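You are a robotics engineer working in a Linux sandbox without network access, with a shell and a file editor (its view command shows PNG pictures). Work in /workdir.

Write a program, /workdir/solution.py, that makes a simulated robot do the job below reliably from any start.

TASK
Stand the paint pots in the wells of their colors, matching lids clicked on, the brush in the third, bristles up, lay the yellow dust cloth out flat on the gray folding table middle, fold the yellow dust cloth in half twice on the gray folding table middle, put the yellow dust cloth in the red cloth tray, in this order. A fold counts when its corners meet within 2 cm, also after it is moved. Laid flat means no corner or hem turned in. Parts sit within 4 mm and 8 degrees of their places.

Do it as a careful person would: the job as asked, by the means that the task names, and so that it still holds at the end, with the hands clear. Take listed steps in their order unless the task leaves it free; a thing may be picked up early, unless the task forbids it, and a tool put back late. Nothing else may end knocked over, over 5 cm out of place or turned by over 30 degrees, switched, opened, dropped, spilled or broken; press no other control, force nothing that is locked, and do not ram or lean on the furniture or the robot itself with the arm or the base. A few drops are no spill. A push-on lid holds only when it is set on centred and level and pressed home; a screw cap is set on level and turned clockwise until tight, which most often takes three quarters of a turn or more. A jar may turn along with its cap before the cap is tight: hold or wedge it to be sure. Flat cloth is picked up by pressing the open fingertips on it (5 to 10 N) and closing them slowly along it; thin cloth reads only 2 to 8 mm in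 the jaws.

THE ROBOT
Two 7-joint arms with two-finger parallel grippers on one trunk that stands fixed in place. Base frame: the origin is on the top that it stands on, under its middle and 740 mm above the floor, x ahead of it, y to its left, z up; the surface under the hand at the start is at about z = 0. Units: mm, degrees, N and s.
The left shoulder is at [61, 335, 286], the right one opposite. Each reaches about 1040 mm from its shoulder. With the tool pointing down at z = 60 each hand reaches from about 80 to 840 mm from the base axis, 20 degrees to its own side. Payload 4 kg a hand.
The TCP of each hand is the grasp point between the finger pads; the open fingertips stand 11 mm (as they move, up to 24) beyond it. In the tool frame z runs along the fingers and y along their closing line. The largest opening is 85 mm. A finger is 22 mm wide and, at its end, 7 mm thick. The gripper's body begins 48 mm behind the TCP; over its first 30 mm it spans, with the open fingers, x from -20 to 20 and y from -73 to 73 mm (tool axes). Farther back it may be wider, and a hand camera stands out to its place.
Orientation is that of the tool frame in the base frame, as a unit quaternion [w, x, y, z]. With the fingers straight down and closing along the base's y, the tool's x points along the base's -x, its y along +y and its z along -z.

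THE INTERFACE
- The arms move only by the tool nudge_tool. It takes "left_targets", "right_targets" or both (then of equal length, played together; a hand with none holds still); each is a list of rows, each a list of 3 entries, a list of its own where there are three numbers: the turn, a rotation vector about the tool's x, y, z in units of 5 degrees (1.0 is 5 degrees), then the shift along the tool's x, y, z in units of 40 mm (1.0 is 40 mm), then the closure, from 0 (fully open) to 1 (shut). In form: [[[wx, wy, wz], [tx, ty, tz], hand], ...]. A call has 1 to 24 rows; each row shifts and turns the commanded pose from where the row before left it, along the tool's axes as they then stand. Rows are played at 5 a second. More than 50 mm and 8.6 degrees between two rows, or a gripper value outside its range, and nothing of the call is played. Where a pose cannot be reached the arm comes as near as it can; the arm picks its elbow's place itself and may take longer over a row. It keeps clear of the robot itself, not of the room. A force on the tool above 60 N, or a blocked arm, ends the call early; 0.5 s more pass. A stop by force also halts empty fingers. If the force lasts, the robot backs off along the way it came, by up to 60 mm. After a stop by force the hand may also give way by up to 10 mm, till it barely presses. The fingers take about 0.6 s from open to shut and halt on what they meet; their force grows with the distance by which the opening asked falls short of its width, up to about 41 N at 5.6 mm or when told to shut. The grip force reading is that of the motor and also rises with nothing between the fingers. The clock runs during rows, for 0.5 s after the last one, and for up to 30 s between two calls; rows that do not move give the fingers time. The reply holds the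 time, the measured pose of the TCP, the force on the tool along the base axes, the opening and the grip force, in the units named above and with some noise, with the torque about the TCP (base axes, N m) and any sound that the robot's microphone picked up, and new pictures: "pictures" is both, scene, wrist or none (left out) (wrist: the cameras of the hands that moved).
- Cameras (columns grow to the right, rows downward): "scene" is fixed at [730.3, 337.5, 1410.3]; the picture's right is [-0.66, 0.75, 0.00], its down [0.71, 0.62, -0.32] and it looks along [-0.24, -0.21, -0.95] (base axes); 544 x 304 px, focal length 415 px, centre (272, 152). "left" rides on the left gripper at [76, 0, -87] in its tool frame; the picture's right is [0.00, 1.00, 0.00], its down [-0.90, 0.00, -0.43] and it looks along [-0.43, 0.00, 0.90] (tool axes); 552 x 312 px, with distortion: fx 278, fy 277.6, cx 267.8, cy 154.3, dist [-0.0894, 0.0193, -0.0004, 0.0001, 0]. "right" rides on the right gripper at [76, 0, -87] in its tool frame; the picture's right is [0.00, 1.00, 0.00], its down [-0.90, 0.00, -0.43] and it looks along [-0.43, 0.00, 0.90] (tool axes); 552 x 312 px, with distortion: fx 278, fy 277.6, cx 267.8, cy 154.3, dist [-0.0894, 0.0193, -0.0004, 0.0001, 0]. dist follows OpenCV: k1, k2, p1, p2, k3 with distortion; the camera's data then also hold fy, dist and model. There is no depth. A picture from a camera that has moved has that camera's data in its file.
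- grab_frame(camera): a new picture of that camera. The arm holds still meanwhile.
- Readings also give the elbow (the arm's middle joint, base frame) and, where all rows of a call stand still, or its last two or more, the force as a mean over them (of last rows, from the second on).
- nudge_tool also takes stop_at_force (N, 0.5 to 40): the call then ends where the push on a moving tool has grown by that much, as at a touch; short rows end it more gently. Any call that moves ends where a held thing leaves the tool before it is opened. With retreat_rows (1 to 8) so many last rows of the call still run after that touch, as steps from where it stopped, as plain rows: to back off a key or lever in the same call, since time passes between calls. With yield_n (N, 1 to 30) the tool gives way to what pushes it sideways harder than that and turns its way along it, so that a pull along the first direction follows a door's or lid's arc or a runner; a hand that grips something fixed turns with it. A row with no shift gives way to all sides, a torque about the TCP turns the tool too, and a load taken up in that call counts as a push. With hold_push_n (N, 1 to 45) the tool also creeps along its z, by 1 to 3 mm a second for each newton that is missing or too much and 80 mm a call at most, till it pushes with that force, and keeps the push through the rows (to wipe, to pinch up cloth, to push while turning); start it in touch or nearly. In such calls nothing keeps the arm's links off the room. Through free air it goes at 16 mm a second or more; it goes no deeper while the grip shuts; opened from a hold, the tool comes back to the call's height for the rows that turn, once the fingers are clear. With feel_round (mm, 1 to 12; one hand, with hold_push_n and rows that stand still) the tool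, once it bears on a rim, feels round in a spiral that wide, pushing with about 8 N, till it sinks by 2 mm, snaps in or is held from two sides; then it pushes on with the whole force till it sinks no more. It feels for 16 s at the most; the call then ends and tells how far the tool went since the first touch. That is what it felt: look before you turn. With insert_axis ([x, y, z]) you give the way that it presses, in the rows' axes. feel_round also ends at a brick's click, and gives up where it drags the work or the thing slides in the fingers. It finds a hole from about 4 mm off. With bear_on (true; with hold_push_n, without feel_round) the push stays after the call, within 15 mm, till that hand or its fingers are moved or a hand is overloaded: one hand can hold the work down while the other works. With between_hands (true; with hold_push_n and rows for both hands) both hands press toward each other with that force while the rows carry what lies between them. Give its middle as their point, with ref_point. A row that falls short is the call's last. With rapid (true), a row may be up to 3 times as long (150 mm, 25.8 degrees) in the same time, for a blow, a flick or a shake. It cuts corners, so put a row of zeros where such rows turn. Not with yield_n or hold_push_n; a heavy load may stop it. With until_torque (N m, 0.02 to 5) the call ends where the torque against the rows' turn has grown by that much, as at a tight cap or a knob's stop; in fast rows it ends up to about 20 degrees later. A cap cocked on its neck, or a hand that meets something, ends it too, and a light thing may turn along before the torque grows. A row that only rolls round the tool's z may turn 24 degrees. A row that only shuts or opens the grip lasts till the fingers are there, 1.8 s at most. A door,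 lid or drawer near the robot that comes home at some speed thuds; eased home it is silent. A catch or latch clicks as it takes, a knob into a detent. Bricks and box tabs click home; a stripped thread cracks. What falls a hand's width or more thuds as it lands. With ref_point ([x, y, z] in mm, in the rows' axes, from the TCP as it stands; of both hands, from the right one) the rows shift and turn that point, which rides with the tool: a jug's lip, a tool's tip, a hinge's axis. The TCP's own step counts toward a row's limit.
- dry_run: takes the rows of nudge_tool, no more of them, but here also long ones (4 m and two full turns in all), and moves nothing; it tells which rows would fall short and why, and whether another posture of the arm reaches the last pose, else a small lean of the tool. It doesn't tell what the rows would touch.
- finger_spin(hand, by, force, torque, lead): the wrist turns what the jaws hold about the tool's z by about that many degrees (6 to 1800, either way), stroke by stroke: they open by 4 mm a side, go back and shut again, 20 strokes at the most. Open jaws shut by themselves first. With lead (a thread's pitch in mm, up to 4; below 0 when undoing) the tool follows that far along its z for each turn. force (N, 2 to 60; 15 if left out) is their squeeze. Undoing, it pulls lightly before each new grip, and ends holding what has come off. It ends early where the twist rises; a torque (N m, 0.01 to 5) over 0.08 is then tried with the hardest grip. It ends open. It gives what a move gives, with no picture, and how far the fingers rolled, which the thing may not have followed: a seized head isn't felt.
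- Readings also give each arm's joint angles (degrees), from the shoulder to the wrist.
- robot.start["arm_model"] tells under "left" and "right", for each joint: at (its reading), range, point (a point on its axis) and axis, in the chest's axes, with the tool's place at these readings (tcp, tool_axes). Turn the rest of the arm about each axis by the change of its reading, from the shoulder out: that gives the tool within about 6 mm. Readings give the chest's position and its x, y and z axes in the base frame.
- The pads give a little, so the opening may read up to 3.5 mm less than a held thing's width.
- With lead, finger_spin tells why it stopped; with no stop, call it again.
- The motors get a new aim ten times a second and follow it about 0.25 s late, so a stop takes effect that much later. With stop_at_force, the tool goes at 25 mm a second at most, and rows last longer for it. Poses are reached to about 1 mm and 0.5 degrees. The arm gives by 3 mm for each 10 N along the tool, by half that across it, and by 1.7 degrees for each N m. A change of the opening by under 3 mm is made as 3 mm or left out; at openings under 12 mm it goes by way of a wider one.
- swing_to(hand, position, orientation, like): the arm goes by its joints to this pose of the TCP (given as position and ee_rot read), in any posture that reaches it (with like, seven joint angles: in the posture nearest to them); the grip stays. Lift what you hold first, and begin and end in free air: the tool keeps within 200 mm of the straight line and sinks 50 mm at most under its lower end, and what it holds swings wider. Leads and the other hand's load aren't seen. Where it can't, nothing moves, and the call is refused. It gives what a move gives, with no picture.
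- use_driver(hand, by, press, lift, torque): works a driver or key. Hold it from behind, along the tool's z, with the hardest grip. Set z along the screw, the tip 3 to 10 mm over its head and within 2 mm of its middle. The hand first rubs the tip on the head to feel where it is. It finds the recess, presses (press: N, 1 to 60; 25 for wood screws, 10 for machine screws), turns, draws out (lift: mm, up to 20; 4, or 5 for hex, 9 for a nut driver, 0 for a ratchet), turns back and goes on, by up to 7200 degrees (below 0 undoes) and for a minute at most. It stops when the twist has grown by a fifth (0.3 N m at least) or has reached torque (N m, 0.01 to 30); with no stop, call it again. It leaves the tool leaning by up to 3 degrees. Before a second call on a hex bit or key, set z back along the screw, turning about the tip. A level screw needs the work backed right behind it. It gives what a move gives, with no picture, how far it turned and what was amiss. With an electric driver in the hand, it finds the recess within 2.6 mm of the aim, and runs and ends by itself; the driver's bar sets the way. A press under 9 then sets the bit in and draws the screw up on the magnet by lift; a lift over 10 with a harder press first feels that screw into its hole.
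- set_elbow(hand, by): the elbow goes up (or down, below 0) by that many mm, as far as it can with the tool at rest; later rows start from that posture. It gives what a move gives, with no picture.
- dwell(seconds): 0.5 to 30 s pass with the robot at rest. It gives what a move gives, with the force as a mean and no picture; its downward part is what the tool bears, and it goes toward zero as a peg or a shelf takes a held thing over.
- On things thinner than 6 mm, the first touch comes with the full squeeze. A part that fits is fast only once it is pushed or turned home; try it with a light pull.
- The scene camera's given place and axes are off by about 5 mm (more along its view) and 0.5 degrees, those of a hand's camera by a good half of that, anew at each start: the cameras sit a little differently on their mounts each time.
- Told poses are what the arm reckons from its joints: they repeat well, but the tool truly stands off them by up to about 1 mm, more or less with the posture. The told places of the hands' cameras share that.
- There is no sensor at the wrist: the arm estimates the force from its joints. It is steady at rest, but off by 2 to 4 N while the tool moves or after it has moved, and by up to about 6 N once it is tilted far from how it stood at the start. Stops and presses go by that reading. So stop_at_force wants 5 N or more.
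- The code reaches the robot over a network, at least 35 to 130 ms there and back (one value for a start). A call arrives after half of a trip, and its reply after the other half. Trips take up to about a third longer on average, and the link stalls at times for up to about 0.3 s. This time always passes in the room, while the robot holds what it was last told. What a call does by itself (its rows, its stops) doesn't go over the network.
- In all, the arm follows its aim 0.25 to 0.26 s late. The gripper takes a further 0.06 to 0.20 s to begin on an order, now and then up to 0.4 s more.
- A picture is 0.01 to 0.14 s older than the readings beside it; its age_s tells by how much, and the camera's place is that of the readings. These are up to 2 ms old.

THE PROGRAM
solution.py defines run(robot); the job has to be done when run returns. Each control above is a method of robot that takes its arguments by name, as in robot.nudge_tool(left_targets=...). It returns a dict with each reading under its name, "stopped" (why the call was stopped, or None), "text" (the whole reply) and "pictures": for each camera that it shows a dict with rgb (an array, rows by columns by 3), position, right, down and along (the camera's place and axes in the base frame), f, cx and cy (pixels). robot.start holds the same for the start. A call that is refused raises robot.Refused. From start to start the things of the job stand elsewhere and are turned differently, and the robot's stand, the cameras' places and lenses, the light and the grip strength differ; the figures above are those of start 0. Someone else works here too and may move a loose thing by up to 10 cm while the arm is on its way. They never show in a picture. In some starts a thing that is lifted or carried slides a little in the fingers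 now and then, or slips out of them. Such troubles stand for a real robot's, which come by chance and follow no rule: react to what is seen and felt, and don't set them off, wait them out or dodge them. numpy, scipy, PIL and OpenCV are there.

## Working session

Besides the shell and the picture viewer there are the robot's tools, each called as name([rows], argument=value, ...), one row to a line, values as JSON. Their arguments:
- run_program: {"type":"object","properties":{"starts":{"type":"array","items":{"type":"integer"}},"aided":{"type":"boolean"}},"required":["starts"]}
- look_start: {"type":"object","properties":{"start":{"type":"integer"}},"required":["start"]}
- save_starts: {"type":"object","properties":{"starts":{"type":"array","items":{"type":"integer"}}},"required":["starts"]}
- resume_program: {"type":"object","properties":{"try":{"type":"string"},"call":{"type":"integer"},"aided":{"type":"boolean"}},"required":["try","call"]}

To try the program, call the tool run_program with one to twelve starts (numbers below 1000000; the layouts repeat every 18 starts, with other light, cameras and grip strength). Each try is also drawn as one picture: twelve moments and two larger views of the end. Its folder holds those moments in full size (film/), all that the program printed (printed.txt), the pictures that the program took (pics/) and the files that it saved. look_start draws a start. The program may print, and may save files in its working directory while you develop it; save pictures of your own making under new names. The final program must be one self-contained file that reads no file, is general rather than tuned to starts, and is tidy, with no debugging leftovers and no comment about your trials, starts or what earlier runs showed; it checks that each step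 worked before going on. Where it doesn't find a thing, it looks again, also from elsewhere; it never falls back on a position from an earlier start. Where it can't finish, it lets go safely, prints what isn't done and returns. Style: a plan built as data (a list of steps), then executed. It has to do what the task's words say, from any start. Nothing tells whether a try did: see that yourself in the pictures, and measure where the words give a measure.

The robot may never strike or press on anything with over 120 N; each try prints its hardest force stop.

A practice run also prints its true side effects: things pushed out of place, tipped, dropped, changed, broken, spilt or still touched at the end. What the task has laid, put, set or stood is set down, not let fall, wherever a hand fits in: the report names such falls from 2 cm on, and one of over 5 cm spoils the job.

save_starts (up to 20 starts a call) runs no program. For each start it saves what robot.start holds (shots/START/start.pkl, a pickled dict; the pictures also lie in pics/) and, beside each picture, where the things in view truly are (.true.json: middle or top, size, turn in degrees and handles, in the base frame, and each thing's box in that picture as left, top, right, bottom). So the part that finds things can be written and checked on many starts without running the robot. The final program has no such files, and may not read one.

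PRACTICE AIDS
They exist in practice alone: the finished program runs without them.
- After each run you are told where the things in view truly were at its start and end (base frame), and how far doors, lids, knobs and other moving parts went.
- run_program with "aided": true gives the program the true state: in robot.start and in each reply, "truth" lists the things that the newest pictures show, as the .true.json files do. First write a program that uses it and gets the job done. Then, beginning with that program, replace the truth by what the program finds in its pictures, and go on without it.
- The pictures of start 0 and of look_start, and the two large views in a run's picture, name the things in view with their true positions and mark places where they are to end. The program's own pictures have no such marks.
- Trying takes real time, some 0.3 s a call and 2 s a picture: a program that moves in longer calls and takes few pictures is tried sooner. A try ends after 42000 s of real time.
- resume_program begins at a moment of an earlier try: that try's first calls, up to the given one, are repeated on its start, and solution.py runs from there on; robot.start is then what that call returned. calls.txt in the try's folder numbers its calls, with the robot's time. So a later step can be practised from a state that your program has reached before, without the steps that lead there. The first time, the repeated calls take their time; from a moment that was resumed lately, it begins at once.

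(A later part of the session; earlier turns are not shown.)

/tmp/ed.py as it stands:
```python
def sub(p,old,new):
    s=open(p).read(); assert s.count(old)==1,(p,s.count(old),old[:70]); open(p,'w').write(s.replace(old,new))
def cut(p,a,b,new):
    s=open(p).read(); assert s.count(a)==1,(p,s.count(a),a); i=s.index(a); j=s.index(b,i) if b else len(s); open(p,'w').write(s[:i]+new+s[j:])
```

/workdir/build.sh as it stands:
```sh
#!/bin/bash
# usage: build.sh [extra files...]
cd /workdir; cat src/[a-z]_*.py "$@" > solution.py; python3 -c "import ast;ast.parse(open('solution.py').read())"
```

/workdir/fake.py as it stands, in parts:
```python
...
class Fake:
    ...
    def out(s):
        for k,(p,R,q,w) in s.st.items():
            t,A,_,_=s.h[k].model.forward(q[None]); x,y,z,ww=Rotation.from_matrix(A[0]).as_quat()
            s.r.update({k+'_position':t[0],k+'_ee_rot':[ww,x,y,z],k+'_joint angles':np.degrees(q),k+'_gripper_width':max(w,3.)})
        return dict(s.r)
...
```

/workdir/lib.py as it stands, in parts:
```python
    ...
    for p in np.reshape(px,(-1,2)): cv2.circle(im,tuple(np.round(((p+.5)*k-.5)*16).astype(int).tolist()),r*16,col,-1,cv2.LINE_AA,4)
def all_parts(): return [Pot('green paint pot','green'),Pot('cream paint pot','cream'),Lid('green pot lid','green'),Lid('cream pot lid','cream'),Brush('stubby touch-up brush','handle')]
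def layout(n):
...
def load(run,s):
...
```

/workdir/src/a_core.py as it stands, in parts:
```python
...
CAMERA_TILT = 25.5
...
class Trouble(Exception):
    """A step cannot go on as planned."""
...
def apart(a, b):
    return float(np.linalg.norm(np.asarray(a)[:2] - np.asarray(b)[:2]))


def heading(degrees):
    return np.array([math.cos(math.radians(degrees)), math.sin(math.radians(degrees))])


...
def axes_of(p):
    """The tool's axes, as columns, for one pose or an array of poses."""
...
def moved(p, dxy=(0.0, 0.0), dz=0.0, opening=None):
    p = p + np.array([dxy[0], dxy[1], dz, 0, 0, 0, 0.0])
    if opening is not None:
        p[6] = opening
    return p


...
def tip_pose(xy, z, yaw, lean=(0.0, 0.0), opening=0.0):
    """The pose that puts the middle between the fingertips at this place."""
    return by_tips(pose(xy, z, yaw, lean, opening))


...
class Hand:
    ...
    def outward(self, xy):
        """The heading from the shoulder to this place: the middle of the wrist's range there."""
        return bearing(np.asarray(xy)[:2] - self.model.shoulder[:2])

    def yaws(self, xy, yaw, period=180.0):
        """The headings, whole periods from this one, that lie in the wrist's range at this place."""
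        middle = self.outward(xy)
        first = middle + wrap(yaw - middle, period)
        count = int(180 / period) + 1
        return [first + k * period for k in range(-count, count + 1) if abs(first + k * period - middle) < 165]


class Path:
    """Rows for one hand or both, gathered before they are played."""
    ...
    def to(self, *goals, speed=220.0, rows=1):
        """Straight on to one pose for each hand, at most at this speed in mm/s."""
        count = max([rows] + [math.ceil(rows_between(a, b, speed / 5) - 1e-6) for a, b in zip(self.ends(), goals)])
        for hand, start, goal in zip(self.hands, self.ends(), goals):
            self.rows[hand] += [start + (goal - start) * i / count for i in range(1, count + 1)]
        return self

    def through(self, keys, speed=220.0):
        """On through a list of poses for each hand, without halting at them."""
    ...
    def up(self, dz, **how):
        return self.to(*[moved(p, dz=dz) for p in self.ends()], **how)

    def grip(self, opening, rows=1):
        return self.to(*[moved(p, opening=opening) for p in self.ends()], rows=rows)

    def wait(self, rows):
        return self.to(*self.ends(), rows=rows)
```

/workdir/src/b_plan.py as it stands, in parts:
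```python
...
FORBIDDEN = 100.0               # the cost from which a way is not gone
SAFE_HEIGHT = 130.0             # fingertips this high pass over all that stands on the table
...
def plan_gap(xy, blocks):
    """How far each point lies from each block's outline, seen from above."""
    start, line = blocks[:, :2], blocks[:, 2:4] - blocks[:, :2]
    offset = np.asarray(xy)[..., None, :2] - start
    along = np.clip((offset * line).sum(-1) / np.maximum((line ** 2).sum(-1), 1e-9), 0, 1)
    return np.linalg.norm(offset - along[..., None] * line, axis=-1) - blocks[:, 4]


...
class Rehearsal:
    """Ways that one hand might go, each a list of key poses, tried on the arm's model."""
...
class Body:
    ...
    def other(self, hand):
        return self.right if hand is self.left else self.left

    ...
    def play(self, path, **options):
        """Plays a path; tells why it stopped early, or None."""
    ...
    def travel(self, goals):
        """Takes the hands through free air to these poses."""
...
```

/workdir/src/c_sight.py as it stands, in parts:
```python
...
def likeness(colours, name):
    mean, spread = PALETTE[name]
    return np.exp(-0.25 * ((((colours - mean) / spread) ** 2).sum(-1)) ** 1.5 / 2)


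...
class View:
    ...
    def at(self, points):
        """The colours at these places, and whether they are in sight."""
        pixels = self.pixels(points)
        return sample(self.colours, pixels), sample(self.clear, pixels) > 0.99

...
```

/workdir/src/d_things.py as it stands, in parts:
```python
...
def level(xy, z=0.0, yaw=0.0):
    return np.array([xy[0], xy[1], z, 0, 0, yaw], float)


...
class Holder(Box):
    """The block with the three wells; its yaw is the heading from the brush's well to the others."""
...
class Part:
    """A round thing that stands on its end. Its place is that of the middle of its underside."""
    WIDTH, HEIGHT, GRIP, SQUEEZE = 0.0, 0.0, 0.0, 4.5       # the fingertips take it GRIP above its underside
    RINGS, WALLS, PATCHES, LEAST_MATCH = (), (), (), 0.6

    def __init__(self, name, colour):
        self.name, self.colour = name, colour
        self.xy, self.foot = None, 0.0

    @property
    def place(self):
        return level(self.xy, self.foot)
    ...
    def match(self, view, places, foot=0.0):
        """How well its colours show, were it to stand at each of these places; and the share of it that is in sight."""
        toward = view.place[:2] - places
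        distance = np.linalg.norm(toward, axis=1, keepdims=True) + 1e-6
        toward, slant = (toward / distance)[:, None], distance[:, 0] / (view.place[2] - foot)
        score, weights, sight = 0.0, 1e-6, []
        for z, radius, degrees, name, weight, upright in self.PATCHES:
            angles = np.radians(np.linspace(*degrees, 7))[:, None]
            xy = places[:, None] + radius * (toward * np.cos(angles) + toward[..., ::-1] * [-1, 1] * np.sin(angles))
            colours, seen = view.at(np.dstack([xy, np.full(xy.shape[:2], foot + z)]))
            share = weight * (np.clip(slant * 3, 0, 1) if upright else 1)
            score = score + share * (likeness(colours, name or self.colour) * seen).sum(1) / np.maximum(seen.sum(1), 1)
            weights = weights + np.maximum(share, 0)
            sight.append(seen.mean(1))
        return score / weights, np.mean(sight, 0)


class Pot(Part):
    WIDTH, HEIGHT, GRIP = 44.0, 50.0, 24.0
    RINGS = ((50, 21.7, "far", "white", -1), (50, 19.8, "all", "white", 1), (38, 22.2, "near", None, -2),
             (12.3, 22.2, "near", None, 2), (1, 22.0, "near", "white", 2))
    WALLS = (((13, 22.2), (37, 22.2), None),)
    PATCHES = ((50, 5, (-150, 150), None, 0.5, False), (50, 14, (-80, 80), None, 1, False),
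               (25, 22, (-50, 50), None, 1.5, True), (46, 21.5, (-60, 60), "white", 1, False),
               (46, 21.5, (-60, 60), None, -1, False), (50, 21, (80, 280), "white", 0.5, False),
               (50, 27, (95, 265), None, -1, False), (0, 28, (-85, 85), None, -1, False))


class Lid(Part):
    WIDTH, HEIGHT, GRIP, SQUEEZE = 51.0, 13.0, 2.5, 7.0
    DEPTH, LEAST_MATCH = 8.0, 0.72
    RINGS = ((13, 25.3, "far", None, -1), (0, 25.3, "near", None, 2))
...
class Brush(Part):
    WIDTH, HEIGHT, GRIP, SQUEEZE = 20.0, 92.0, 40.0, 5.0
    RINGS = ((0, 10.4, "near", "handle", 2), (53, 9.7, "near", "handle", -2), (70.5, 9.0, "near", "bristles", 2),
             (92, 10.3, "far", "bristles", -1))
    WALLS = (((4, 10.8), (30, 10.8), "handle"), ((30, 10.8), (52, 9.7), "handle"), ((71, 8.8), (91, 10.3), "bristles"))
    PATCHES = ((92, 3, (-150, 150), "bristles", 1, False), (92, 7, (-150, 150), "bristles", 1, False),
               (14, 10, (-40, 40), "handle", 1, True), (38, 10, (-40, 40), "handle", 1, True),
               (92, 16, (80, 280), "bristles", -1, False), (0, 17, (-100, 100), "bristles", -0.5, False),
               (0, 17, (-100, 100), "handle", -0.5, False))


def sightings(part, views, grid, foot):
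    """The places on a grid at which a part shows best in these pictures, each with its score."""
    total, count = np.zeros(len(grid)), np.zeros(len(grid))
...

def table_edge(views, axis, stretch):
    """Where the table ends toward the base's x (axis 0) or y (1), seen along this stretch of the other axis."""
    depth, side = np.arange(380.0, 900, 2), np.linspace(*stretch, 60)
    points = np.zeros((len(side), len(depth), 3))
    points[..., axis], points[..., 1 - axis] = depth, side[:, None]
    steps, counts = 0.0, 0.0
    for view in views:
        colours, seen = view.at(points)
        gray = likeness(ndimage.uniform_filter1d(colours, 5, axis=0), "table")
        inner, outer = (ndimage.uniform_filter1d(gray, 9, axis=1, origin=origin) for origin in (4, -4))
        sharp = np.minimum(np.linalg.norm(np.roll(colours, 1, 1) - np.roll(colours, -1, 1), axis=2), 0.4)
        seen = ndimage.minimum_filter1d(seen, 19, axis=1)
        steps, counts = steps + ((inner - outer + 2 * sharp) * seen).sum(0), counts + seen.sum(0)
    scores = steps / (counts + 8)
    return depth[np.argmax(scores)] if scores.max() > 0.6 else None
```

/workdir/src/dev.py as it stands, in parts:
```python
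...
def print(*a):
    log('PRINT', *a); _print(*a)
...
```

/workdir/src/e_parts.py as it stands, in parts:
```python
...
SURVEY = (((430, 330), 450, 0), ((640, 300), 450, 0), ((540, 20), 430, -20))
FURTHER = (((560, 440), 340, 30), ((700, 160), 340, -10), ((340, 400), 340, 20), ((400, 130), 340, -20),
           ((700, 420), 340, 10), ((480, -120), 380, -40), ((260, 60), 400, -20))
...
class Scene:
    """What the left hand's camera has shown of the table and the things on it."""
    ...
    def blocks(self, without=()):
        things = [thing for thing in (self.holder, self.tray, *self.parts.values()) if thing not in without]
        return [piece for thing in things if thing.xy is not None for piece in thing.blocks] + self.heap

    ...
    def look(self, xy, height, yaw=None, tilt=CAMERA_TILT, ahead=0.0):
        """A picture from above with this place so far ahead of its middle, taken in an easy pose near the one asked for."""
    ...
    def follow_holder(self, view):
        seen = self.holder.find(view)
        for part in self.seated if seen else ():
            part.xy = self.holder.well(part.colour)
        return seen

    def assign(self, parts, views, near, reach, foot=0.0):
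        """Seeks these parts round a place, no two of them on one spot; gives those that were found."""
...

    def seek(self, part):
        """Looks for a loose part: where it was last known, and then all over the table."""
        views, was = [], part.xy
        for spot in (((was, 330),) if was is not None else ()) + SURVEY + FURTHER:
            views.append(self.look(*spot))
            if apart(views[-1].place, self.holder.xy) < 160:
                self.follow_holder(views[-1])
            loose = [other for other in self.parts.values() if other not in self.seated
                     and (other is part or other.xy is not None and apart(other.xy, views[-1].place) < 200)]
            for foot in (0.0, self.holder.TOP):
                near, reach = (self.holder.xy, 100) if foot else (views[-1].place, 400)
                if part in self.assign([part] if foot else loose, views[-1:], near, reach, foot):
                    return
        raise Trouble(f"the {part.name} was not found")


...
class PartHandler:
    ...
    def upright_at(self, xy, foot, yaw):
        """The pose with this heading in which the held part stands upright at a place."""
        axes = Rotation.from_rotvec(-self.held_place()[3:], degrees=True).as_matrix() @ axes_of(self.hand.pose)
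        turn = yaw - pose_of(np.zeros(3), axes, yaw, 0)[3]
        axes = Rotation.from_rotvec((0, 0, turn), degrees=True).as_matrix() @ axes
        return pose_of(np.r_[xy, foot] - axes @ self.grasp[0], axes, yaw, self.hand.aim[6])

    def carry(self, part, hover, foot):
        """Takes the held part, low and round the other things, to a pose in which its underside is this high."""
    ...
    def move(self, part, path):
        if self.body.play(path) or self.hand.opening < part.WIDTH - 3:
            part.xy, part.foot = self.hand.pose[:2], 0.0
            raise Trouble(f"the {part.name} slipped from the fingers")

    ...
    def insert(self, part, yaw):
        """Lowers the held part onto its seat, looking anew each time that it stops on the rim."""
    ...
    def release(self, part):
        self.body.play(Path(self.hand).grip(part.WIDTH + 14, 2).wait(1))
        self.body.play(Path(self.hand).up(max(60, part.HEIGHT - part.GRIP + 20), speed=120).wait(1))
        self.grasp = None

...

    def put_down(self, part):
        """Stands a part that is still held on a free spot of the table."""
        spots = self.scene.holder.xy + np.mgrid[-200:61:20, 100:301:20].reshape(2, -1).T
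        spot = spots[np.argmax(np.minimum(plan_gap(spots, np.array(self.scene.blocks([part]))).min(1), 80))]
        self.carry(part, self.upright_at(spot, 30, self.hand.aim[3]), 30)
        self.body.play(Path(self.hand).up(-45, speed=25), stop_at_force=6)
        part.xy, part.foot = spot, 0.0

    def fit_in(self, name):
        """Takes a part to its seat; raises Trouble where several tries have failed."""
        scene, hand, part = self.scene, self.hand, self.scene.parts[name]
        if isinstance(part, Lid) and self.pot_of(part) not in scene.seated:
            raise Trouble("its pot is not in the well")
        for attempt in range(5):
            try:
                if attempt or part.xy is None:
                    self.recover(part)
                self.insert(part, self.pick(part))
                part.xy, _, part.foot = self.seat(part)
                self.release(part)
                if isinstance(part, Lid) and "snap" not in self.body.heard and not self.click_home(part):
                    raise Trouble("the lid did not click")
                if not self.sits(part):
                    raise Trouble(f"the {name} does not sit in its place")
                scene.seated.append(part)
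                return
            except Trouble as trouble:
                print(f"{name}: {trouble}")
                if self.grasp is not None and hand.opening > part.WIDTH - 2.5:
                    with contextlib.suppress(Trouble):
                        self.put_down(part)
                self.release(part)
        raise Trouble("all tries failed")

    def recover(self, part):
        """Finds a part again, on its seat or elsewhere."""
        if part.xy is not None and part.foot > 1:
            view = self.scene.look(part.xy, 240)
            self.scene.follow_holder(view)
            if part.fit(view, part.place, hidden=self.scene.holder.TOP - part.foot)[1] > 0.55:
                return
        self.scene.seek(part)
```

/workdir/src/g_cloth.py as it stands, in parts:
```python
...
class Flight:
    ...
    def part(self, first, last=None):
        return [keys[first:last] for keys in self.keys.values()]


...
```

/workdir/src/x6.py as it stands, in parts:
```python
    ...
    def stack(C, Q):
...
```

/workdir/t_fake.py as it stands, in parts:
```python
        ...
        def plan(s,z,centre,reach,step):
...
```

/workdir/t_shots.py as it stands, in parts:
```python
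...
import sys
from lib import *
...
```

```bash
cd /workdir; sed -i 's/max(w,3\.)/max(w,3.5)/' fake.py; python3 t_shots.py 026 2 1.3 72:39,41 && cp v/a.png v/b.png; python3 t_shots.py 027 2 1.3 91:12,14; python3 -c "
import cv2,numpy as np
a,b=cv2.imread('v/a.png'),cv2.imread('v/b.png'); cv2.imwrite('v/a.png',np.vstack([b,a]))
from lib import *
for r,s,n,name in(('026',72,39,'brush'),('027',91,12,'cream')):
    for k,t in load(r,s)[n]['truth'].items():
        if name in k or 'holder' in k: print(t)
"; sed -n 236,256p runs/026_start72/log.txt | cut -c1-170; sed -n 59,66p runs/027_start91/log.txt | cut -c1-200; cat src/c_sight.py
```

```text
{'name': 'stubby touch-up brush', 'centre': [410.0, -22.0, 10.0], 'size': [22.0, 22.0, 92.0], 'yaw': 101.0, 'tilt': 92, 'foot_top_z': [-6.0, 27.0]}
{'name': 'pot holder', 'centre': [600.0, 134.0, 11.0], 'size': [186.0, 80.0, 22.0], 'yaw': 180.0, 'tilt': 0, 'foot_top_z': [0.0, 22.0]}
{'name': 'cream paint pot', 'centre': [593.0, 127.0, 35.0], 'size': [44.0, 44.0, 50.0], 'yaw': -166.0, 'tilt': 65, 'foot_top_z': [-3.0, 73.0]}
{'name': 'cream pot lid', 'centre': [421.0, 229.0, 7.0], 'size': [51.0, 51.0, 13.0], 'yaw': 91.0, 'tilt': 0, 'foot_top_z': [0.0, 13.0]}
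{'name': 'pot holder', 'centre': [600.0, 134.0, 11.0], 'size': [186.0, 80.0, 22.0], 'yaw': -180.0, 'tilt': 0, 'foot_top_z': [0.0, 22.0]}
     l 456.5 110.9 130.0 0.3 0.0 -0.2 46.4 | err 0.1 0.3 0.0 -0.3 | F -0.1 -0.7 -0.5 | T 0.13 -0.02 0.18 | q 26 31 -4 100 3 49 -31
SHOT 37 still_there<pick<fit_in CLOTH [[260, 78, 1], [122, 89, 7], [182, -81, 1], [369, -51, 1]] open 0.33 top 61.0
[174.7] pick<fit_in<execute rows 1 real 3  
     l 456.5 110.8 122.1 0.3 0.0 -0.2 46.4 | err 0.3 0.3 0.1 -0.3 | F -0.3 -0.1 1.5 | T 0.12 -0.08 0.07 | q 26 32 -4 101 3 47 -32
[177.7] pick<fit_in<execute rows 12 real 10 {'stop_at_force': 12} 
     l 456.4 111.0 64.3 0.3 0.0 -0.2 46.4 | err 0.2 0.5 0.3 -0.3 | F -1.5 0.2 -0.4 | T -0.01 0.08 0.04 | q 26 38 -4 104 3 39 -32
SHOT 38 still_there<pick<fit_in CLOTH [[260, 78, 1], [122, 89, 7], [182, -81, 1], [369, -51, 1]] open 0.33 top 61.0
[179.5] pick<fit_in<execute rows 4 real 7  
     l 456.3 111.2 64.2 0.3 0.0 -0.1 19.5 | err 0.1 0.7 0.2 -0.3 | F -1.3 0.1 -0.3 | T 0.01 0.08 0.05 | q 26 38 -4 104 3 39 -32
[182.1] move<carry<insert rows 9 real 11  stopped in row 9 (left hand): the held thing left the tool; the commanded pose is now the measured one
     l 505.4 126.3 117.0 0.3 0.0 -0.3 14.8 | err 0.4 0.4 0.8 0.1 | F -0.5 0.1 0.8 | T 0.19 0.01 0.16 | q 22 36 -4 94 3 50 -27
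PRINT brush: the brush slipped from the fingers
[183.6] release<fit_in<execute rows 3 real 6  
     l 505.4 126.2 116.9 0.3 0.0 -0.3 33.9 | err 0.0 -0.1 -0.1 0.0 | F -0.3 0.0 0.9 | T 0.21 -0.02 0.15 | q 22 36 -4 94 3 50 -27
[185.0] release<fit_in<execute rows 4 real 4  
     l 505.6 126.6 189.3 0.3 0.0 -0.3 33.9 | err 0.2 0.3 0.3 0.0 | F -0.4 0.3 0.4 | T 0.08 -0.01 0.08 | q 22 30 -4 88 2 61 -26
[186.4] go<travel<look rows 4 real 5  
     l 475.1 133.3 218.8 -12.5 24.8 -5.7 84.6 | err 0.1 0.3 0.0 -0.1 | F -0.4 -0.7 0.3 | T 0.12 0.05 0.29 | q 29 12 -2 117 17 27 -31
[187.2] look<seek<recover rows 1 real 2  
     l 475.1 133.3 218.9 -12.4 24.6 -5.6 84.6 | err 0.1 0.3 0.1 -0.0 | F -0.3 -0.7 0.4 | T 0.13 0.02 0.29 | q 29 12 -2 117 17 28 -31
SHOT 39 look<seek<recover CLOTH [[260, 78, 1], [122, 89, 7], [182, -81, 1], [369, -51, 1]] open 0.33 top 61.0
     l 505.5 217.0 45.3 -14.9 0.0 0.2 70.5 | err -0.1 -0.0 -0.4 -0.1 | F -0.4 0.5 -0.9 | T -0.06 0.07 -0.11 | q 6 41 -12 103 14 38 -11
SHOT 11 still_there<pick<fit_in CLOTH [[304, 162, 1], [173, 184, 11], [199, -11, 3], [414, 54, 1]] open 0.32 top 73.0
[51.2] pick<fit_in<execute rows 4 real 6  
     l 505.6 217.1 45.7 -14.9 0.1 0.2 43.2 | err 0.0 0.1 -0.0 -0.1 | F -0.4 0.5 -0.6 | T -0.03 0.07 -0.09 | q 6 41 -12 103 14 38 -11
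[53.8] move<carry<insert rows 10 real 8  stopped in row 10 (left hand): the held thing left the tool; the commanded pose is now the measured one
     l 617.9 125.4 97.0 0.1 -0.2 0.1 39.1 | err -0.4 -0.5 -0.7 0.3 | F 0.2 0.3 -0.7 | T -0.06 -0.07 -0.07 | q 16 50 -9 69 8 62 -25
PRINT cream pot: the cream pot slipped from the fingers
[55.0] release<fit_in<execute rows 3 real 3  


# ---------------------------------------------------------------- pictures
# A colour is three logarithms, taken against the table's own gray: brightness, red over green, blue over green.

PALETTE = {name: (np.array(mean), np.array(spread)) for name, (mean, spread) in {
    "table": ((-0.05, 0.0, 0.0), (0.4, 0.04, 0.04)),
    "white": ((0.2, 0.02, -0.02), (0.4, 0.06, 0.06)),
    "green": ((-0.35, -0.26, -0.22), (0.5, 0.09, 0.1)),
    "cream": ((0.25, 0.08, -0.15), (0.4, 0.05, 0.06)),
    "wood": ((-0.68, 0.31, -0.21), (0.35, 0.1, 0.09)),
    "handle": ((-0.15, 0.26, -0.48), (0.4, 0.09, 0.15)),
    "bristles": ((-0.85, 0.18, -0.18), (0.4, 0.07, 0.08)),
    "red": ((-0.6, 0.98, -0.25), (0.6, 0.28, 0.2)),
    "yellow": ((-0.4, 0.24, -1.3), (1.0, 0.12, 0.38))}.items()}


def likeness(colours, name):
    mean, spread = PALETTE[name]
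    return np.exp(-0.25 * ((((colours - mean) / spread) ** 2).sum(-1)) ** 1.5 / 2)


def sample(image, pixels):
    """The picture's values at these columns and rows."""
    count = pixels.size // 2
    table = np.resize(np.float32(pixels), (count // 256 + 1, 256, 2))
    values = cv2.remap(image, table, None, cv2.INTER_LINEAR, borderMode=cv2.BORDER_CONSTANT)
    return values.reshape((-1,) + image.shape[2:])[:count].reshape(pixels.shape[:-1] + image.shape[2:])


class View:
    """A picture of a hand's camera. The mount is how the camera is truly turned (degrees) and shifted."""

    def __init__(self, picture, opening, mount, gray):
        self.told_place = np.array(picture["position"], float)
        self.told_axes = Rotation.from_matrix(np.array([picture[axis] for axis in ("right", "down", "along")]).T).as_matrix()
        self.focal = np.array([picture["f"], picture.get("fy", picture["f"])])
        self.centre = np.array([picture["cx"], picture["cy"]])
        self.dist = np.array(picture.get("dist", np.zeros(5)), float)
        self.rgb = cv2.GaussianBlur(picture["rgb"].astype(np.float32), (0, 0), 0.7)
        self.mount(mount)
        self.balance(gray)
        self.clear = self.past_fingers(opening)

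    def mount(self, mount):
        self.axes = self.told_axes @ Rotation.from_rotvec(mount[:3], degrees=True).as_matrix()
        self.place = self.told_place + self.told_axes @ mount[3:]

    def balance(self, gray):
        self.light = self.rgb / np.float32(gray)
        logs = np.log(self.light + 0.02)
        self.colours = np.dstack([logs[..., 1], logs[..., 0] - logs[..., 1], logs[..., 2] - logs[..., 1]])

    def past_fingers(self, opening):
        """1 where neither the picture's border nor the camera's own hand is in the way."""
        clear = np.zeros(self.rgb.shape[:2], np.uint8)
        clear[2:-2, 2:-2] = 1
        tip, half = tip_reach(opening), opening / 2
        c, s = heading(CAMERA_TILT)
        boxes = (((14, half - 2.5, half + 11, tip + 3), (14, half - 2.5, half + 11, tip - 40)),
                 ((15, half + 4, half + 17, tip - 9), (17, half + 2, half + 22, tip - 42)),
                 ((19, half + 1, half + 23, tip - 42), (23, 0, half / 2 + 50, -70)))
        for side, box in itertools.product((-1, 1), boxes):
            points = np.array([(sign * x, side * y, z) for x, *ys, z in box for y in ys for sign in (-1, 1)])
            local = (points - CAMERA_PLACE) @ np.array([[0, 1, 0], [-c, 0, -s], [-s, 0, c]]).T
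            cv2.fillConvexPoly(clear, cv2.convexHull(self.lens(local, 3.0).round().astype(np.int32)), 0)
        return clear.astype(np.float32)

    def lens(self, local, widest=1.7):
        k1, k2, p1, p2, k3 = self.dist
        flat = local[..., :2] / np.maximum(local[..., 2:], 1.0)
        x, y = flat[..., 0], flat[..., 1]
        r2 = np.minimum(x * x + y * y, widest)
        gain = 1 + r2 * (k1 + r2 * (k2 + r2 * k3))
        bent = np.stack([x * gain + 2 * p1 * x * y + p2 * (r2 + 2 * x * x),
                         y * gain + 2 * p2 * x * y + p1 * (r2 + 2 * y * y)], -1)
        return np.clip(bent * self.focal + self.centre, -3000, 3000)

    def pixels(self, points):
        return self.lens((points - self.place) @ self.axes)

    def at(self, points):
        """The colours at these places, and whether they are in sight."""
        pixels = self.pixels(points)
        return sample(self.colours, pixels), sample(self.clear, pixels) > 0.99

    def plan(self, z, centre, reach, step):
        """The picture laid onto a level plane: the grid's places, their colours, and whether they are in sight."""
        line = np.arange(-reach, reach + step / 2, step)
        grid = np.stack(np.meshgrid(centre[0] + line, centre[1] + line, [z], indexing="ij"), -1)[:, :, 0]
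        return grid[..., :2], *self.at(grid)

    def edges(self, points, inward, names, reach):
        """Looks for edges across an outline. Gives each point's pixel, the way across, and the edge strengths along it.

        An edge counts as far as the colour that is named lies on its inward side."""
        pixels = self.pixels(points)
        normals = self.pixels(points + inward[:, 0]) - pixels
        tangents = self.pixels(points + inward[:, 1]) - pixels
        tangents /= np.maximum(np.linalg.norm(tangents, axis=1, keepdims=True), 1e-9)
        square = tangents[:, ::-1] * [-1, 1]
        normals = square * np.sign((square * normals).sum(1, keepdims=True))
        line = pixels[:, None] + normals[:, None] * np.arange(-reach - 1, reach + 3.1, 0.5)[:, None]
        light = sum(sample(self.light, line + tangents[:, None] * aside) for aside in (-1.5, 0, 1.5)) / 3
        step = light[:, 4:-4] - light[:, :-8]
        shade = step.mean(-1, keepdims=True)
        strength = np.sqrt(shade[..., 0] ** 2 + 4 * ((step - shade) ** 2).sum(-1))
        inside, clear = sample(self.colours, line[:, 7:-1]), sample(self.clear, line)
        for name in set(names) - {None}:
            named = np.array([other == name for other in names])
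            strength[named] *= ndimage.maximum_filter1d(likeness(inside[named], name), 7, axis=1) ** 0.5
            if name == "white":
                strength[named] *= shade[named, :, 0] > 0
        return pixels, normals, strength * (clear[:, :-8] * clear[:, 8:] > 0.99)


class Outline:
    """Points on a thing's edges, each with a step inward and a step along the edge, and the colour inside."""

    def __init__(self):
        self.points, self.steps, self.names = np.zeros((0, 3)), np.zeros((0, 2, 3)), []

    def add(self, points, inward, along, name):
        points = np.reshape(points, (-1, 3))
        steps = np.stack([np.broadcast_to(step, points.shape) for step in (inward, along)], 1)
        self.points, self.steps = np.vstack([self.points, points]), np.vstack([self.steps, steps])
        self.names += [name] * len(points)
        return self

    def arc(self, centre, radius, name, side, degrees=(0, 360), count=40):
        """The named colour lies outside (side is 1), inside (-1), above (2) or below (-2)."""
        angles = np.radians(degrees[0] + (np.arange(count) + 0.5) / count * (degrees[1] - degrees[0]))
        out = np.c_[np.cos(angles), np.sin(angles), 0 * angles]
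        return self.add(centre + out * radius, out * side if abs(side) == 1 else (0, 0, side / 2),
                        np.cross((0, 0, 1), out), name)

    def line(self, a, b, inward, name, count):
        return self.add(np.linspace(a, b, count + 2)[1:-1], inward, unit(np.subtract(b, a)), name)

    def placed(self, place):
        """The points and steps for a place: x, y, z, and a turn as a rotation vector in degrees."""
        turn = Rotation.from_rotvec(place[3:], degrees=True).as_matrix().T
        return self.points @ turn + place[:3], self.steps @ turn


def find_edges(view, outline, place, reach):
    """The nearest good edge for each point of the outline: its pixel, the way across it, and its weight."""
    pixels, normals, strength = view.edges(*outline.placed(place), outline.names, reach)
    offsets = np.linspace(-reach, reach, strength.shape[1])
    best = np.argmax(np.minimum(strength, 0.3 + strength / 8) * np.exp(-(offsets / reach) ** 2), 1)
    rows, inner = np.arange(len(best)), np.clip(best, 2, len(offsets) - 3)
    inner = np.clip(inner + np.argmax([strength[rows, inner + k] for k in (-1, 0, 1)], 0) - 1, 1, len(offsets) - 2)
    before, peak, after = (strength[rows, inner + k] for k in (-1, 0, 1))
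    shift = np.clip((after - before) / np.maximum(2 * (2 * peak - before - after), 1e-6), -1, 1)
    weight = np.clip((peak - 0.04) / 0.1, 0, 1) * (peak >= np.maximum(before, after))
    return pixels + normals * (offsets[inner] + shift / 2)[:, None], normals, weight


def fit_outline(view, outline, place, moves, reaches=(6, 3, 2)):
    """Moves an outline onto the picture's edges. Each row of moves is a likely change of its place.

    Gives the new place and the share of the points in sight that found an edge."""
    amounts = np.zeros(len(moves))
    for reach in reaches:
        found, normals, weight = find_edges(view, outline, place + amounts @ moves, reach)

        def misses(trial):
            return ((view.pixels(outline.placed(place + trial @ moves)[0]) - found) * normals).sum(1)

        for _ in range(3):
            miss = misses(amounts)
            slopes = np.array([(misses(amounts + step) - miss) / 0.01 for step in np.eye(len(moves)) * 0.01])
            pull = slopes * weight / (1 + (miss / (reach / 4)) ** 2)
            amounts = amounts - np.linalg.solve(pull @ slopes.T + np.eye(len(moves)), pull @ miss + amounts)
    best = place + amounts @ moves
    seen = view.at(outline.placed(best)[0])[1]
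    return best, float((weight * (abs(misses(amounts)) < 1.0)).sum() / max(seen.sum(), len(seen) / 3))


def search_outline(view, outline, places, reach=1.5):
    """These places, with those first at which the outline meets the most edges."""
    return sorted(places, key=lambda place: -np.minimum(
        view.edges(*outline.placed(place), outline.names, reach)[2].max(1), 0.25).sum())
```

View /workdir/v/a.png

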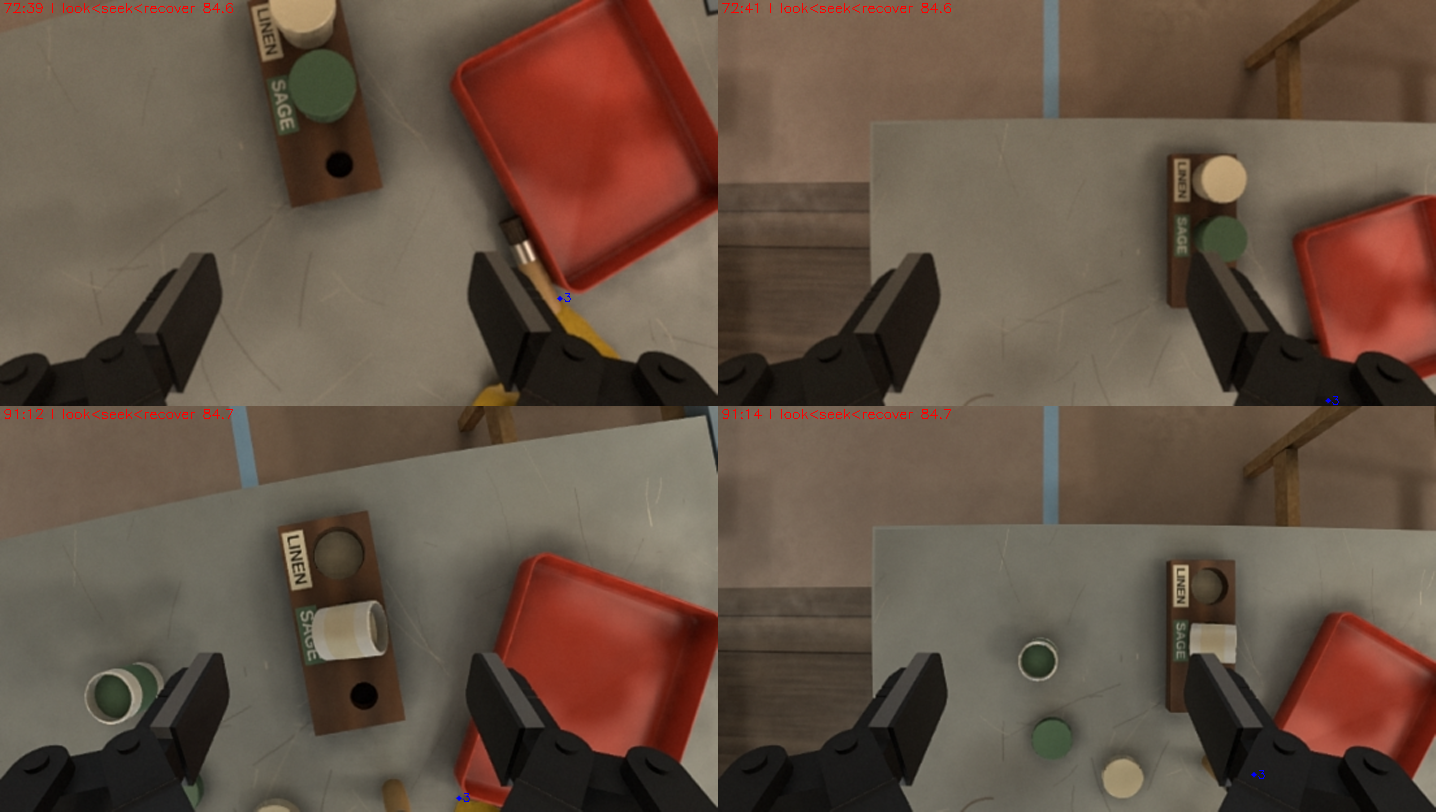

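```bash
cd /workdir; cp -r src old/src_029a; python3 - <<'EOF'
import sys; sys.path.insert(0,'/tmp')
from ed import *
d='src/d_things.py'; e='src/e_parts.py'
sub(d,'''    """A round thing that stands on its end. Its place is that of the middle of its underside."""''',
'''    """A round thing that stands on its end. Its place is that of the middle of its underside.

    Rings and walls are its edges, patches the colours that it shows standing, stripes those that it shows lying."""''')
sub(d,"RINGS, WALLS, PATCHES, LEAST_MATCH = (), (), (), 0.6","RINGS, WALLS, PATCHES, STRIPES, LEAST_MATCH = (), (), (), (), 0.6")
sub(d,'''        return score / weights, np.mean(sight, 0)
''','''        return score / weights, np.mean(sight, 0)

    def match_fallen(self, view, lies):
        """How well its colours show, were it to lie in each of these ways: its middle, and its axis's heading and rise."""
        axes, toward = axis_of(lies), view.place - lies[:, :3]
        slant = (toward * axes).sum(1) / np.linalg.norm(toward, axis=1)
        side = np.cross(axes, toward)
        side /= np.linalg.norm(side, axis=1, keepdims=True)
        score, weights = 0.0, 0.0
        for z, asides, name, weight, end in self.STRIPES:
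            local = np.array([(z - self.HEIGHT / 2, y, 0 if end else math.sqrt(max(0, self.WIDTH ** 2 / 4 - y * y))) for y in asides])
            colours, seen = view.at(lies[:, None, :3] + local @ np.stack([axes, side, np.cross(side, axes)], 1))
            share = weight * (np.clip(slant * end * 3, 0, 1) if end else 1)
            score = score + share * (likeness(colours, name or self.colour) * seen).mean(1)
            weights = weights + np.maximum(share, 0)
        return score / weights
''')
sub(d,'''               (50, 27, (95, 265), None, -1, False), (0, 28, (-85, 85), None, -1, False))
''','''               (50, 27, (95, 265), None, -1, False), (0, 28, (-85, 85), None, -1, False))
    STRIPES = (*[(z, (-16, -6, 6, 16), None, 1, 0) for z in (16, 25, 34)], (25, (-27, 27), None, -1, 0),
               *[(z, (-16, 0, 16), name, weight, 0) for z in (3, 9, 41, 47) for name, weight in (("white", 0.3), (None, -0.5))],
               (46, (-8, 0, 8), None, 0.7, 1), (0, (-8, 0, 8), "white", 0.7, -1), (0, (-8, 0, 8), None, -0.7, -1))
''')
sub(d,'''               (0, 17, (-100, 100), "handle", -0.5, False))
''','''               (0, 17, (-100, 100), "handle", -0.5, False))
    STRIPES = (*[(z, (-6, 0, 6), None, 1, 0) for z in (5, 20, 35, 48)], *[(z, (-5, 5), "bristles", 1, 0) for z in (76, 87)],
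               *[(z, (-15, 15), None, -0.7, 0) for z in (12, 40)], *[(z, (-4, 4), None, -0.7, 0) for z in (-9, 59)],
               (82, (-16, 16), "bristles", -0.7, 0))
''')
sub(d,'''def table_edge(views''','''def axis_of(lies):
    course, rise = np.radians(lies[..., 3]), np.radians(lies[..., 4])
    return np.stack([np.cos(course) * np.cos(rise), np.sin(course) * np.cos(rise), np.sin(rise)], -1)


def best_lie(part, views, lies):
    """How a fallen part most likely lies, sought from these guesses on, and its score. On the table it lies level."""
    random = np.random.default_rng(0)
    for spread in (1.0, 0.7, 0.5, 0.3, 0.0):
        scores = np.mean([part.match_fallen(view, lies) for view in views], 0)
        lies = np.repeat(lies[np.argsort(-scores)[:16]], 50, 0)
        lies += random.normal(size=lies.shape) * spread * np.where(lies[:, 2:3] > part.WIDTH / 2, (4, 4, 4, 8, 10), (4, 4, 0, 8, 0))
    return lies[0], float(scores.max())


def table_edge(views''')
cut(e,"    def seek(self, part):","\n\n# ------",'''    def fallen(self, part, view):
        """How a part lies, if this picture and two closer ones show that it has fallen over; else None."""
        grid, colours, seen = view.plan(part.WIDTH, view.place, 400, 6)
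        spots = grid[(likeness(colours, part.colour) > 0.4) & seen][:1500]
        if not part.STRIPES or not len(spots):
            return None
        heights = part.WIDTH / 2 + self.holder.TOP * 0.8 * (plan_gap(spots, np.array(self.holder.blocks)).min(1) < 0)
        lie, score = best_lie(part, [view], np.array([(*xy, z, course, 0) for xy, z in zip(spots, heights) for course in range(0, 360, 20)]))
        if score < 0.55:
            return None
        yaw = min(self.hand.yaws(lie, lie[3]), key=lambda yaw: abs(yaw - self.hand.outward(lie)))
        views = [self.look(lie, 230, yaw, tilt, ahead=20) for tilt in (CAMERA_TILT + 8, -4)]
        lie, score = max((best_lie(part, views, np.array([lie + (0, 0, 0, turn, 0)])) for turn in (0, 180)), key=lambda found: found[1])
        return lie if score > 0.6 else None

    def seek(self, part):
        """Looks for a loose part where it was last known, and then all over the table. If it has fallen over, gives how it lies."""
        for spot in (((part.xy, 330),) if part.xy is not None else ()) + SURVEY + FURTHER:
            view = self.look(*spot)
            if apart(view.place, self.holder.xy) < 160:
                self.follow_holder(view)
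            lie = self.fallen(part, view)
            if lie is not None:
                return lie
            loose = [other for other in self.parts.values() if other not in self.seated
                     and (other is part or other.xy is not None and apart(other.xy, view.place) < 200)]
            for foot in (0.0, self.holder.TOP):
                near, reach = (self.holder.xy, 100) if foot else (view.place, 400)
                if part in self.assign([part] if foot else loose, [view], near, reach, foot):
                    return None
        raise Trouble(f"the {part.name} was not found")
''')
cut(e,"    def put_down(self, part):","    def fit_in(",'''    def free_spot(self, part):
        spots = self.scene.holder.xy + np.mgrid[-200:61:20, 100:301:20].reshape(2, -1).T
        return spots[np.argmax(np.minimum(plan_gap(spots, np.array(self.scene.blocks([part]))).min(1), 110))]

    def put_down(self, part):
        """Stands a part that is still held on a free spot of the table."""
        spot = self.free_spot(part)
        self.carry(part, self.upright_at(spot, 30, self.hand.aim[3]), 30)
        self.body.play(Path(self.hand).up(-45, speed=25), stop_at_force=6)
        part.xy, part.foot = spot, 0.0

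    def stand_up(self, part, lie):
        """Takes a fallen part by its sides, slanting from its top end, and swings it upright onto a free spot."""
        body, hand, spot, ways, costs = self.body, self.hand, self.free_spot(part), [], []

        def round_middle(middle, yaw, lean, depth):
            p = tip_pose(middle, middle[2], yaw, lean, part.WIDTH)
            return moved(p + np.r_[axes_of(p)[:, 2] * depth, np.zeros(4)], opening=part.WIDTH + 22)

        for yaw, share, depth, turn in itertools.product(hand.yaws(lie, lie[3]), (0.35, 0.5, 0.62), (1, 0.4), range(-135, 136, 45)):
            swing, past = 90 - lie[4], depth * (part.WIDTH / 2 - 10)
            low = round_middle(lie, yaw, -heading(lie[3]) * swing * share, past)
            end = round_middle((*spot, part.HEIGHT / 2 + 10), yaw + turn, heading(lie[3] + turn) * swing * (1 - share), past)
            ways.append([moved(low, dz=SAFE_HEIGHT), moved(low, dz=part.WIDTH), low, moved(low, dz=100), moved(end, dz=70), end])
            costs.append(abs(turn) / 90 + 4 * abs(share - 0.5) - 2 * depth)
        things = [piece for thing in (self.scene.holder, self.scene.tray, *self.scene.seated) for piece in thing.blocks]
        costs = Rehearsal(hand, ways, [body.table] + things).cost + costs
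        if costs.min() >= FORBIDDEN / 2:
            raise Trouble(f"the {part.name} lies where the fingers do not fit")
        way = np.array(ways[np.argmin(costs)])
        body.travel({hand: way[0]})
        body.play(Path(hand).to(way[1], speed=120))
        if body.play(Path(hand).to(way[2], speed=25), stop_at_force=10):
            body.play(Path(hand).up(4))
        body.play(Path(hand).grip(part.WIDTH - part.SQUEEZE, 3).wait(2))
        way[:, 6] = hand.aim[6]
        self.move(part, Path(hand).to(way[3], speed=90).through([way[4:]], 130).wait(1))
        body.play(Path(hand).up(-25, speed=20), stop_at_force=6)
        part.xy, part.foot = spot, 0.0
        self.release(part)

''')
sub(e,'''        self.scene.seek(part)
''','''        lie = self.scene.seek(part)
        if lie is not None:
            self.stand_up(part, lie)
''')
sub(e,'"""Finds a part again, on its seat or elsewhere."""','"""Finds a part again, on its seat or elsewhere, and stands it up if it has fallen over."""')
EOF
./build.sh; cat lib.py; cat > t_fall.py <<'EOF'
"""t_fall.py run:start,.. : first stage of Scene.fallen on the pictures of seek"""
import sys,time,types
from lib import *
for a in sys.argv[1:]:
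    run,ss=a.split(':')
    for s in ss.split(','):
        n=0
        for sh in load(run,s):
            if not sh['tag'].startswith(('look<seek','look<survey')) or sh['gray'] is None or n>7: continue
            v=seen(sh); T=sh['truth']; n+=1; out=[]
            h=Holder(); h.xy=np.array(T['pot holder']['centre'][:2]) if 'pot holder' in T else np.array([2000,0.])
            for part,key in((Pot('c','cream'),'cream paint pot'),(Pot('g','green'),'green paint pot'),(Brush('b','handle'),'stubby touch-up brush')):
                t=time.time(); grid,colours,sn=v.plan(part.WIDTH,v.place,400,6); spots=grid[(likeness(colours,part.colour)>.4)&sn][:1500]
                if not len(spots): out.append('-'); continue
                H=part.WIDTH/2+h.TOP*.8*(plan_gap(spots,np.array(h.blocks)).min(1)<0)
                lie,sc=best_lie(part,[v],np.array([(*xy,z,c,0) for xy,z in zip(spots,H) for c in range(0,360,20)]))
                tr=next((x for k,x in T.items() if k.startswith(key[:5]) and 'lid' not in k),None)
                out.append(f"{part.name} {sc:.2f} n{len(spots)}"+(f" {lie.round().astype(int).tolist()} true {tr and (tr['centre'],tr['tilt'])}" if sc>.55 else ''))
            print(run,s,sh['n'],sh['tag'][5:9],' | '.join(out).replace('.0,',',').replace(', ',','))
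EOF
time python3 t_fall.py 026:72 027:91
```

```text
import glob,pickle,numpy as np,cv2
from mont import mont
exec(''.join(open(f).read() for f in sorted(glob.glob('/workdir/src/[a-z]_*.py'))))
np.set_printoptions(precision=2,suppress=True,linewidth=200)
STARTS=(12,28,48,46,84,64,120,138,156,174,192,210)
def shots(run,s): return pickle.load(open(f'/workdir/runs/{run}_start{s}/shots.pkl','rb'))
def gray_of(S):
    sh=S[0]; v=View(sh['pic'],85,np.zeros(6),np.ones(3)); g,_,ok=v.plan(0,(500,340),140,5); return np.median(sample(v.rgb,v.pixels(np.dstack([g,0*g[...,0]])))[ok],0)
def view_of(sh,gray,mount=np.zeros(6)): return View(sh['pic'],sh['opening'][sh['camera']],mount,gray)
def canvas(v,k=2,gain=110): return cv2.resize(np.clip(v.light[...,::-1]*gain,0,255).astype('u1'),None,fx=k,fy=k,interpolation=cv2.INTER_CUBIC)
def dots(im,px,col=(255,0,0),k=2,r=1):
    for p in np.reshape(px,(-1,2)): cv2.circle(im,tuple(np.round(((p+.5)*k-.5)*16).astype(int).tolist()),r*16,col,-1,cv2.LINE_AA,4)
def all_parts(): return [Pot('green paint pot','green'),Pot('cream paint pot','cream'),Lid('green pot lid','green'),Lid('cream pot lid','cream'),Brush('stubby touch-up brush','handle')]
def layout(n):
    import json; T={}
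    for f in glob.glob(f'/workdir/shots/{n%18}/**/*.true.json',recursive=True):
        d=json.load(open(f)); d=d if isinstance(d,list) else d.get('things',d)
        for t in d: T[t['name']]=t
    return T
def sheet_img(sh,label='',half=230,res=1.15,C=None,extra=None):
    c=sh.centre; g=np.arange(-half,half,res); X,Y=np.meshgrid(c[0]-g,c[1]-g,indexing='ij'); v=sh.view
    im=np.clip(sample(v.light,v.pixels(np.dstack([X,Y,0*X+2])))[...,::-1]*140,0,255).astype('u1').copy()
    to=lambda p:(int(round((c[1]-p[1]+half)/res)),int(round((c[0]-p[0]+half)/res)))
    for p in sh.outline[::5]: cv2.circle(im,to(p),0,(0,0,255),-1)
    for k,p in enumerate(C if C is not None else []): cv2.circle(im,to(p),2,(255,0,0),-1); cv2.putText(im,str(k),to(np.array(p[:2])+(-12,0)),0,.4,(255,255,255))
    cv2.putText(im,label,(3,12),0,.45,(255,255,0),1)
    return im,to
def load(run,s):
    out=[]
    with open(f'/workdir/runs/{run}_start{s}/shots.pk','rb') as f:
        while True:
            try: out.append(pickle.load(f))
            except EOFError: break
    for sh in out:
        if sh['gray'] is None and len(out)>1: sh['gray']=out[1]['gray']
    return out
def seen(sh): return View(sh['pic'],sh['opening'][sh['camera']],sh['mount'],sh['gray'])
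def starts_of(run): return sorted(int(d.split('start')[1]) for d in glob.glob(f'/workdir/runs/{run}_start*') if d.split('start')[1].isdigit())
026 72 0 surv c 0.79 n150 [589,294,22,348,0] true ([584,293,25.0],0) | g 0.68 n82 [469,221,22,322,0] true ([469,229,25.0],0) | b 0.62 n53 [459,108,10,255,0] true ([456,111,46.0],0)
026 72 1 surv c 0.75 n437 [586,294,22,184,0] true ([584,293,25.0],0) | g 0.65 n87 [473,230,22,118,0] true ([469,229,25.0],0) | b 0.60 n173 [789,6,10,342,0] true ([456,111,46.0],0)
026 72 2 surv c 0.72 n546 [587,303,22,257,0] true ([584,293,25.0],0) | g 0.28 n13 | b 0.49 n85
026 72 10 seek c 0.77 n394 [589,264,22,290,0] true ([589,263,25.0],0) | g 0.68 n72 [470,228,22,84,0] true ([469,229,25.0],0) | b 0.60 n75 [752,4,10,262,0] true ([456,111,46.0],0)
026 72 19 seek c 0.68 n125 [537,438,22,26,0] true ([661,126,30.0],0) | g 0.65 n43 [480,209,22,96,0] true ([483,208,25.0],0) | b 0.48 n13
026 72 39 seek c 0.65 n89 [649,152,38,253,23] true ([661,127,30.0],0) | g 0.57 n77 [600,122,47,137,9] true ([594,125,30.0],0) | b 0.40 n9
026 72 40 seek c 0.48 n128 | g 0.65 n78 [597,120,48,106,-7] true ([594,125,30.0],0) | b 0.84 n77 [408,-24,10,15,0] true ([410,-22,10.0],92)
026 72 41 seek c 0.60 n810 [669,117,46,143,-2] true ([661,127,30.0],0) | g 0.72 n44 [601,112,47,152,-8] true ([594,125,30.0],0) | b 0.58 n171 [771,38,10,58,0] true ([410,-22,10.0],92)
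027 91 0 surv c 0.80 n228 [565,239,22,330,0] true ([561,241,25.0],0) | g 0.75 n84 [575,333,22,-7,0] true ([575,332,25.0],0) | b 0.61 n86 [438,114,10,256,0] true ([436,114,46.0],0)
027 91 1 surv c 0.75 n360 [565,241,22,196,0] true ([561,241,25.0],0) | g 0.71 n95 [582,334,22,176,0] true ([575,332,25.0],0) | b 0.57 n171 [772,41,10,57,0] true ([436,114,46.0],0)
027 91 2 surv c 0.71 n200 [418,209,22,56,0] true ([561,241,25.0],0) | g 0.65 n49 [581,330,22,237,0] true ([575,332,25.0],0) | b 0.51 n76
027 91 12 seek c 0.85 n149 [593,129,26,268,19] true ([593,127,35.0],65) | g 0.57 n16 [595,350,22,124,0] true ([575,332,25.0],0) | b 0.56 n54 [756,-49,10,256,0] true ([436,114,46.0],0)
027 91 13 seek c 0.85 n173 [594,123,31,88,-29] true ([593,127,35.0],65) | g 0.73 n83 [577,330,22,17,0] true ([575,332,25.0],0) | b 0.61 n84 [434,111,10,251,0] true ([436,114,46.0],0)
027 91 14 seek c 0.66 n366 [426,230,22,62,0] true ([593,127,35.0],65) | g 0.72 n84 [571,333,22,173,0] true ([575,332,25.0],0) | b 0.59 n181 [769,38,10,56,0] true ([436,114,46.0],0)
027 91 15 seek c 0.80 n261 [594,127,32,266,24] true ([593,127,35.0],65) | g 0.66 n40 [569,338,22,260,0] true ([575,332,25.0],0) | b 0.55 n68 [436,111,10,134,0] true ([436,114,46.0],0)
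027 91 16 seek c 0.52 n144 | g 0.65 n74 [473,322,22,46,0] true ([575,332,25.0],0) | b 0.56 n33 [746,180,10,86,0] true ([436,114,46.0],0)
real	0m5.837s
user	0m5.185s
sys	0m0.409s
```

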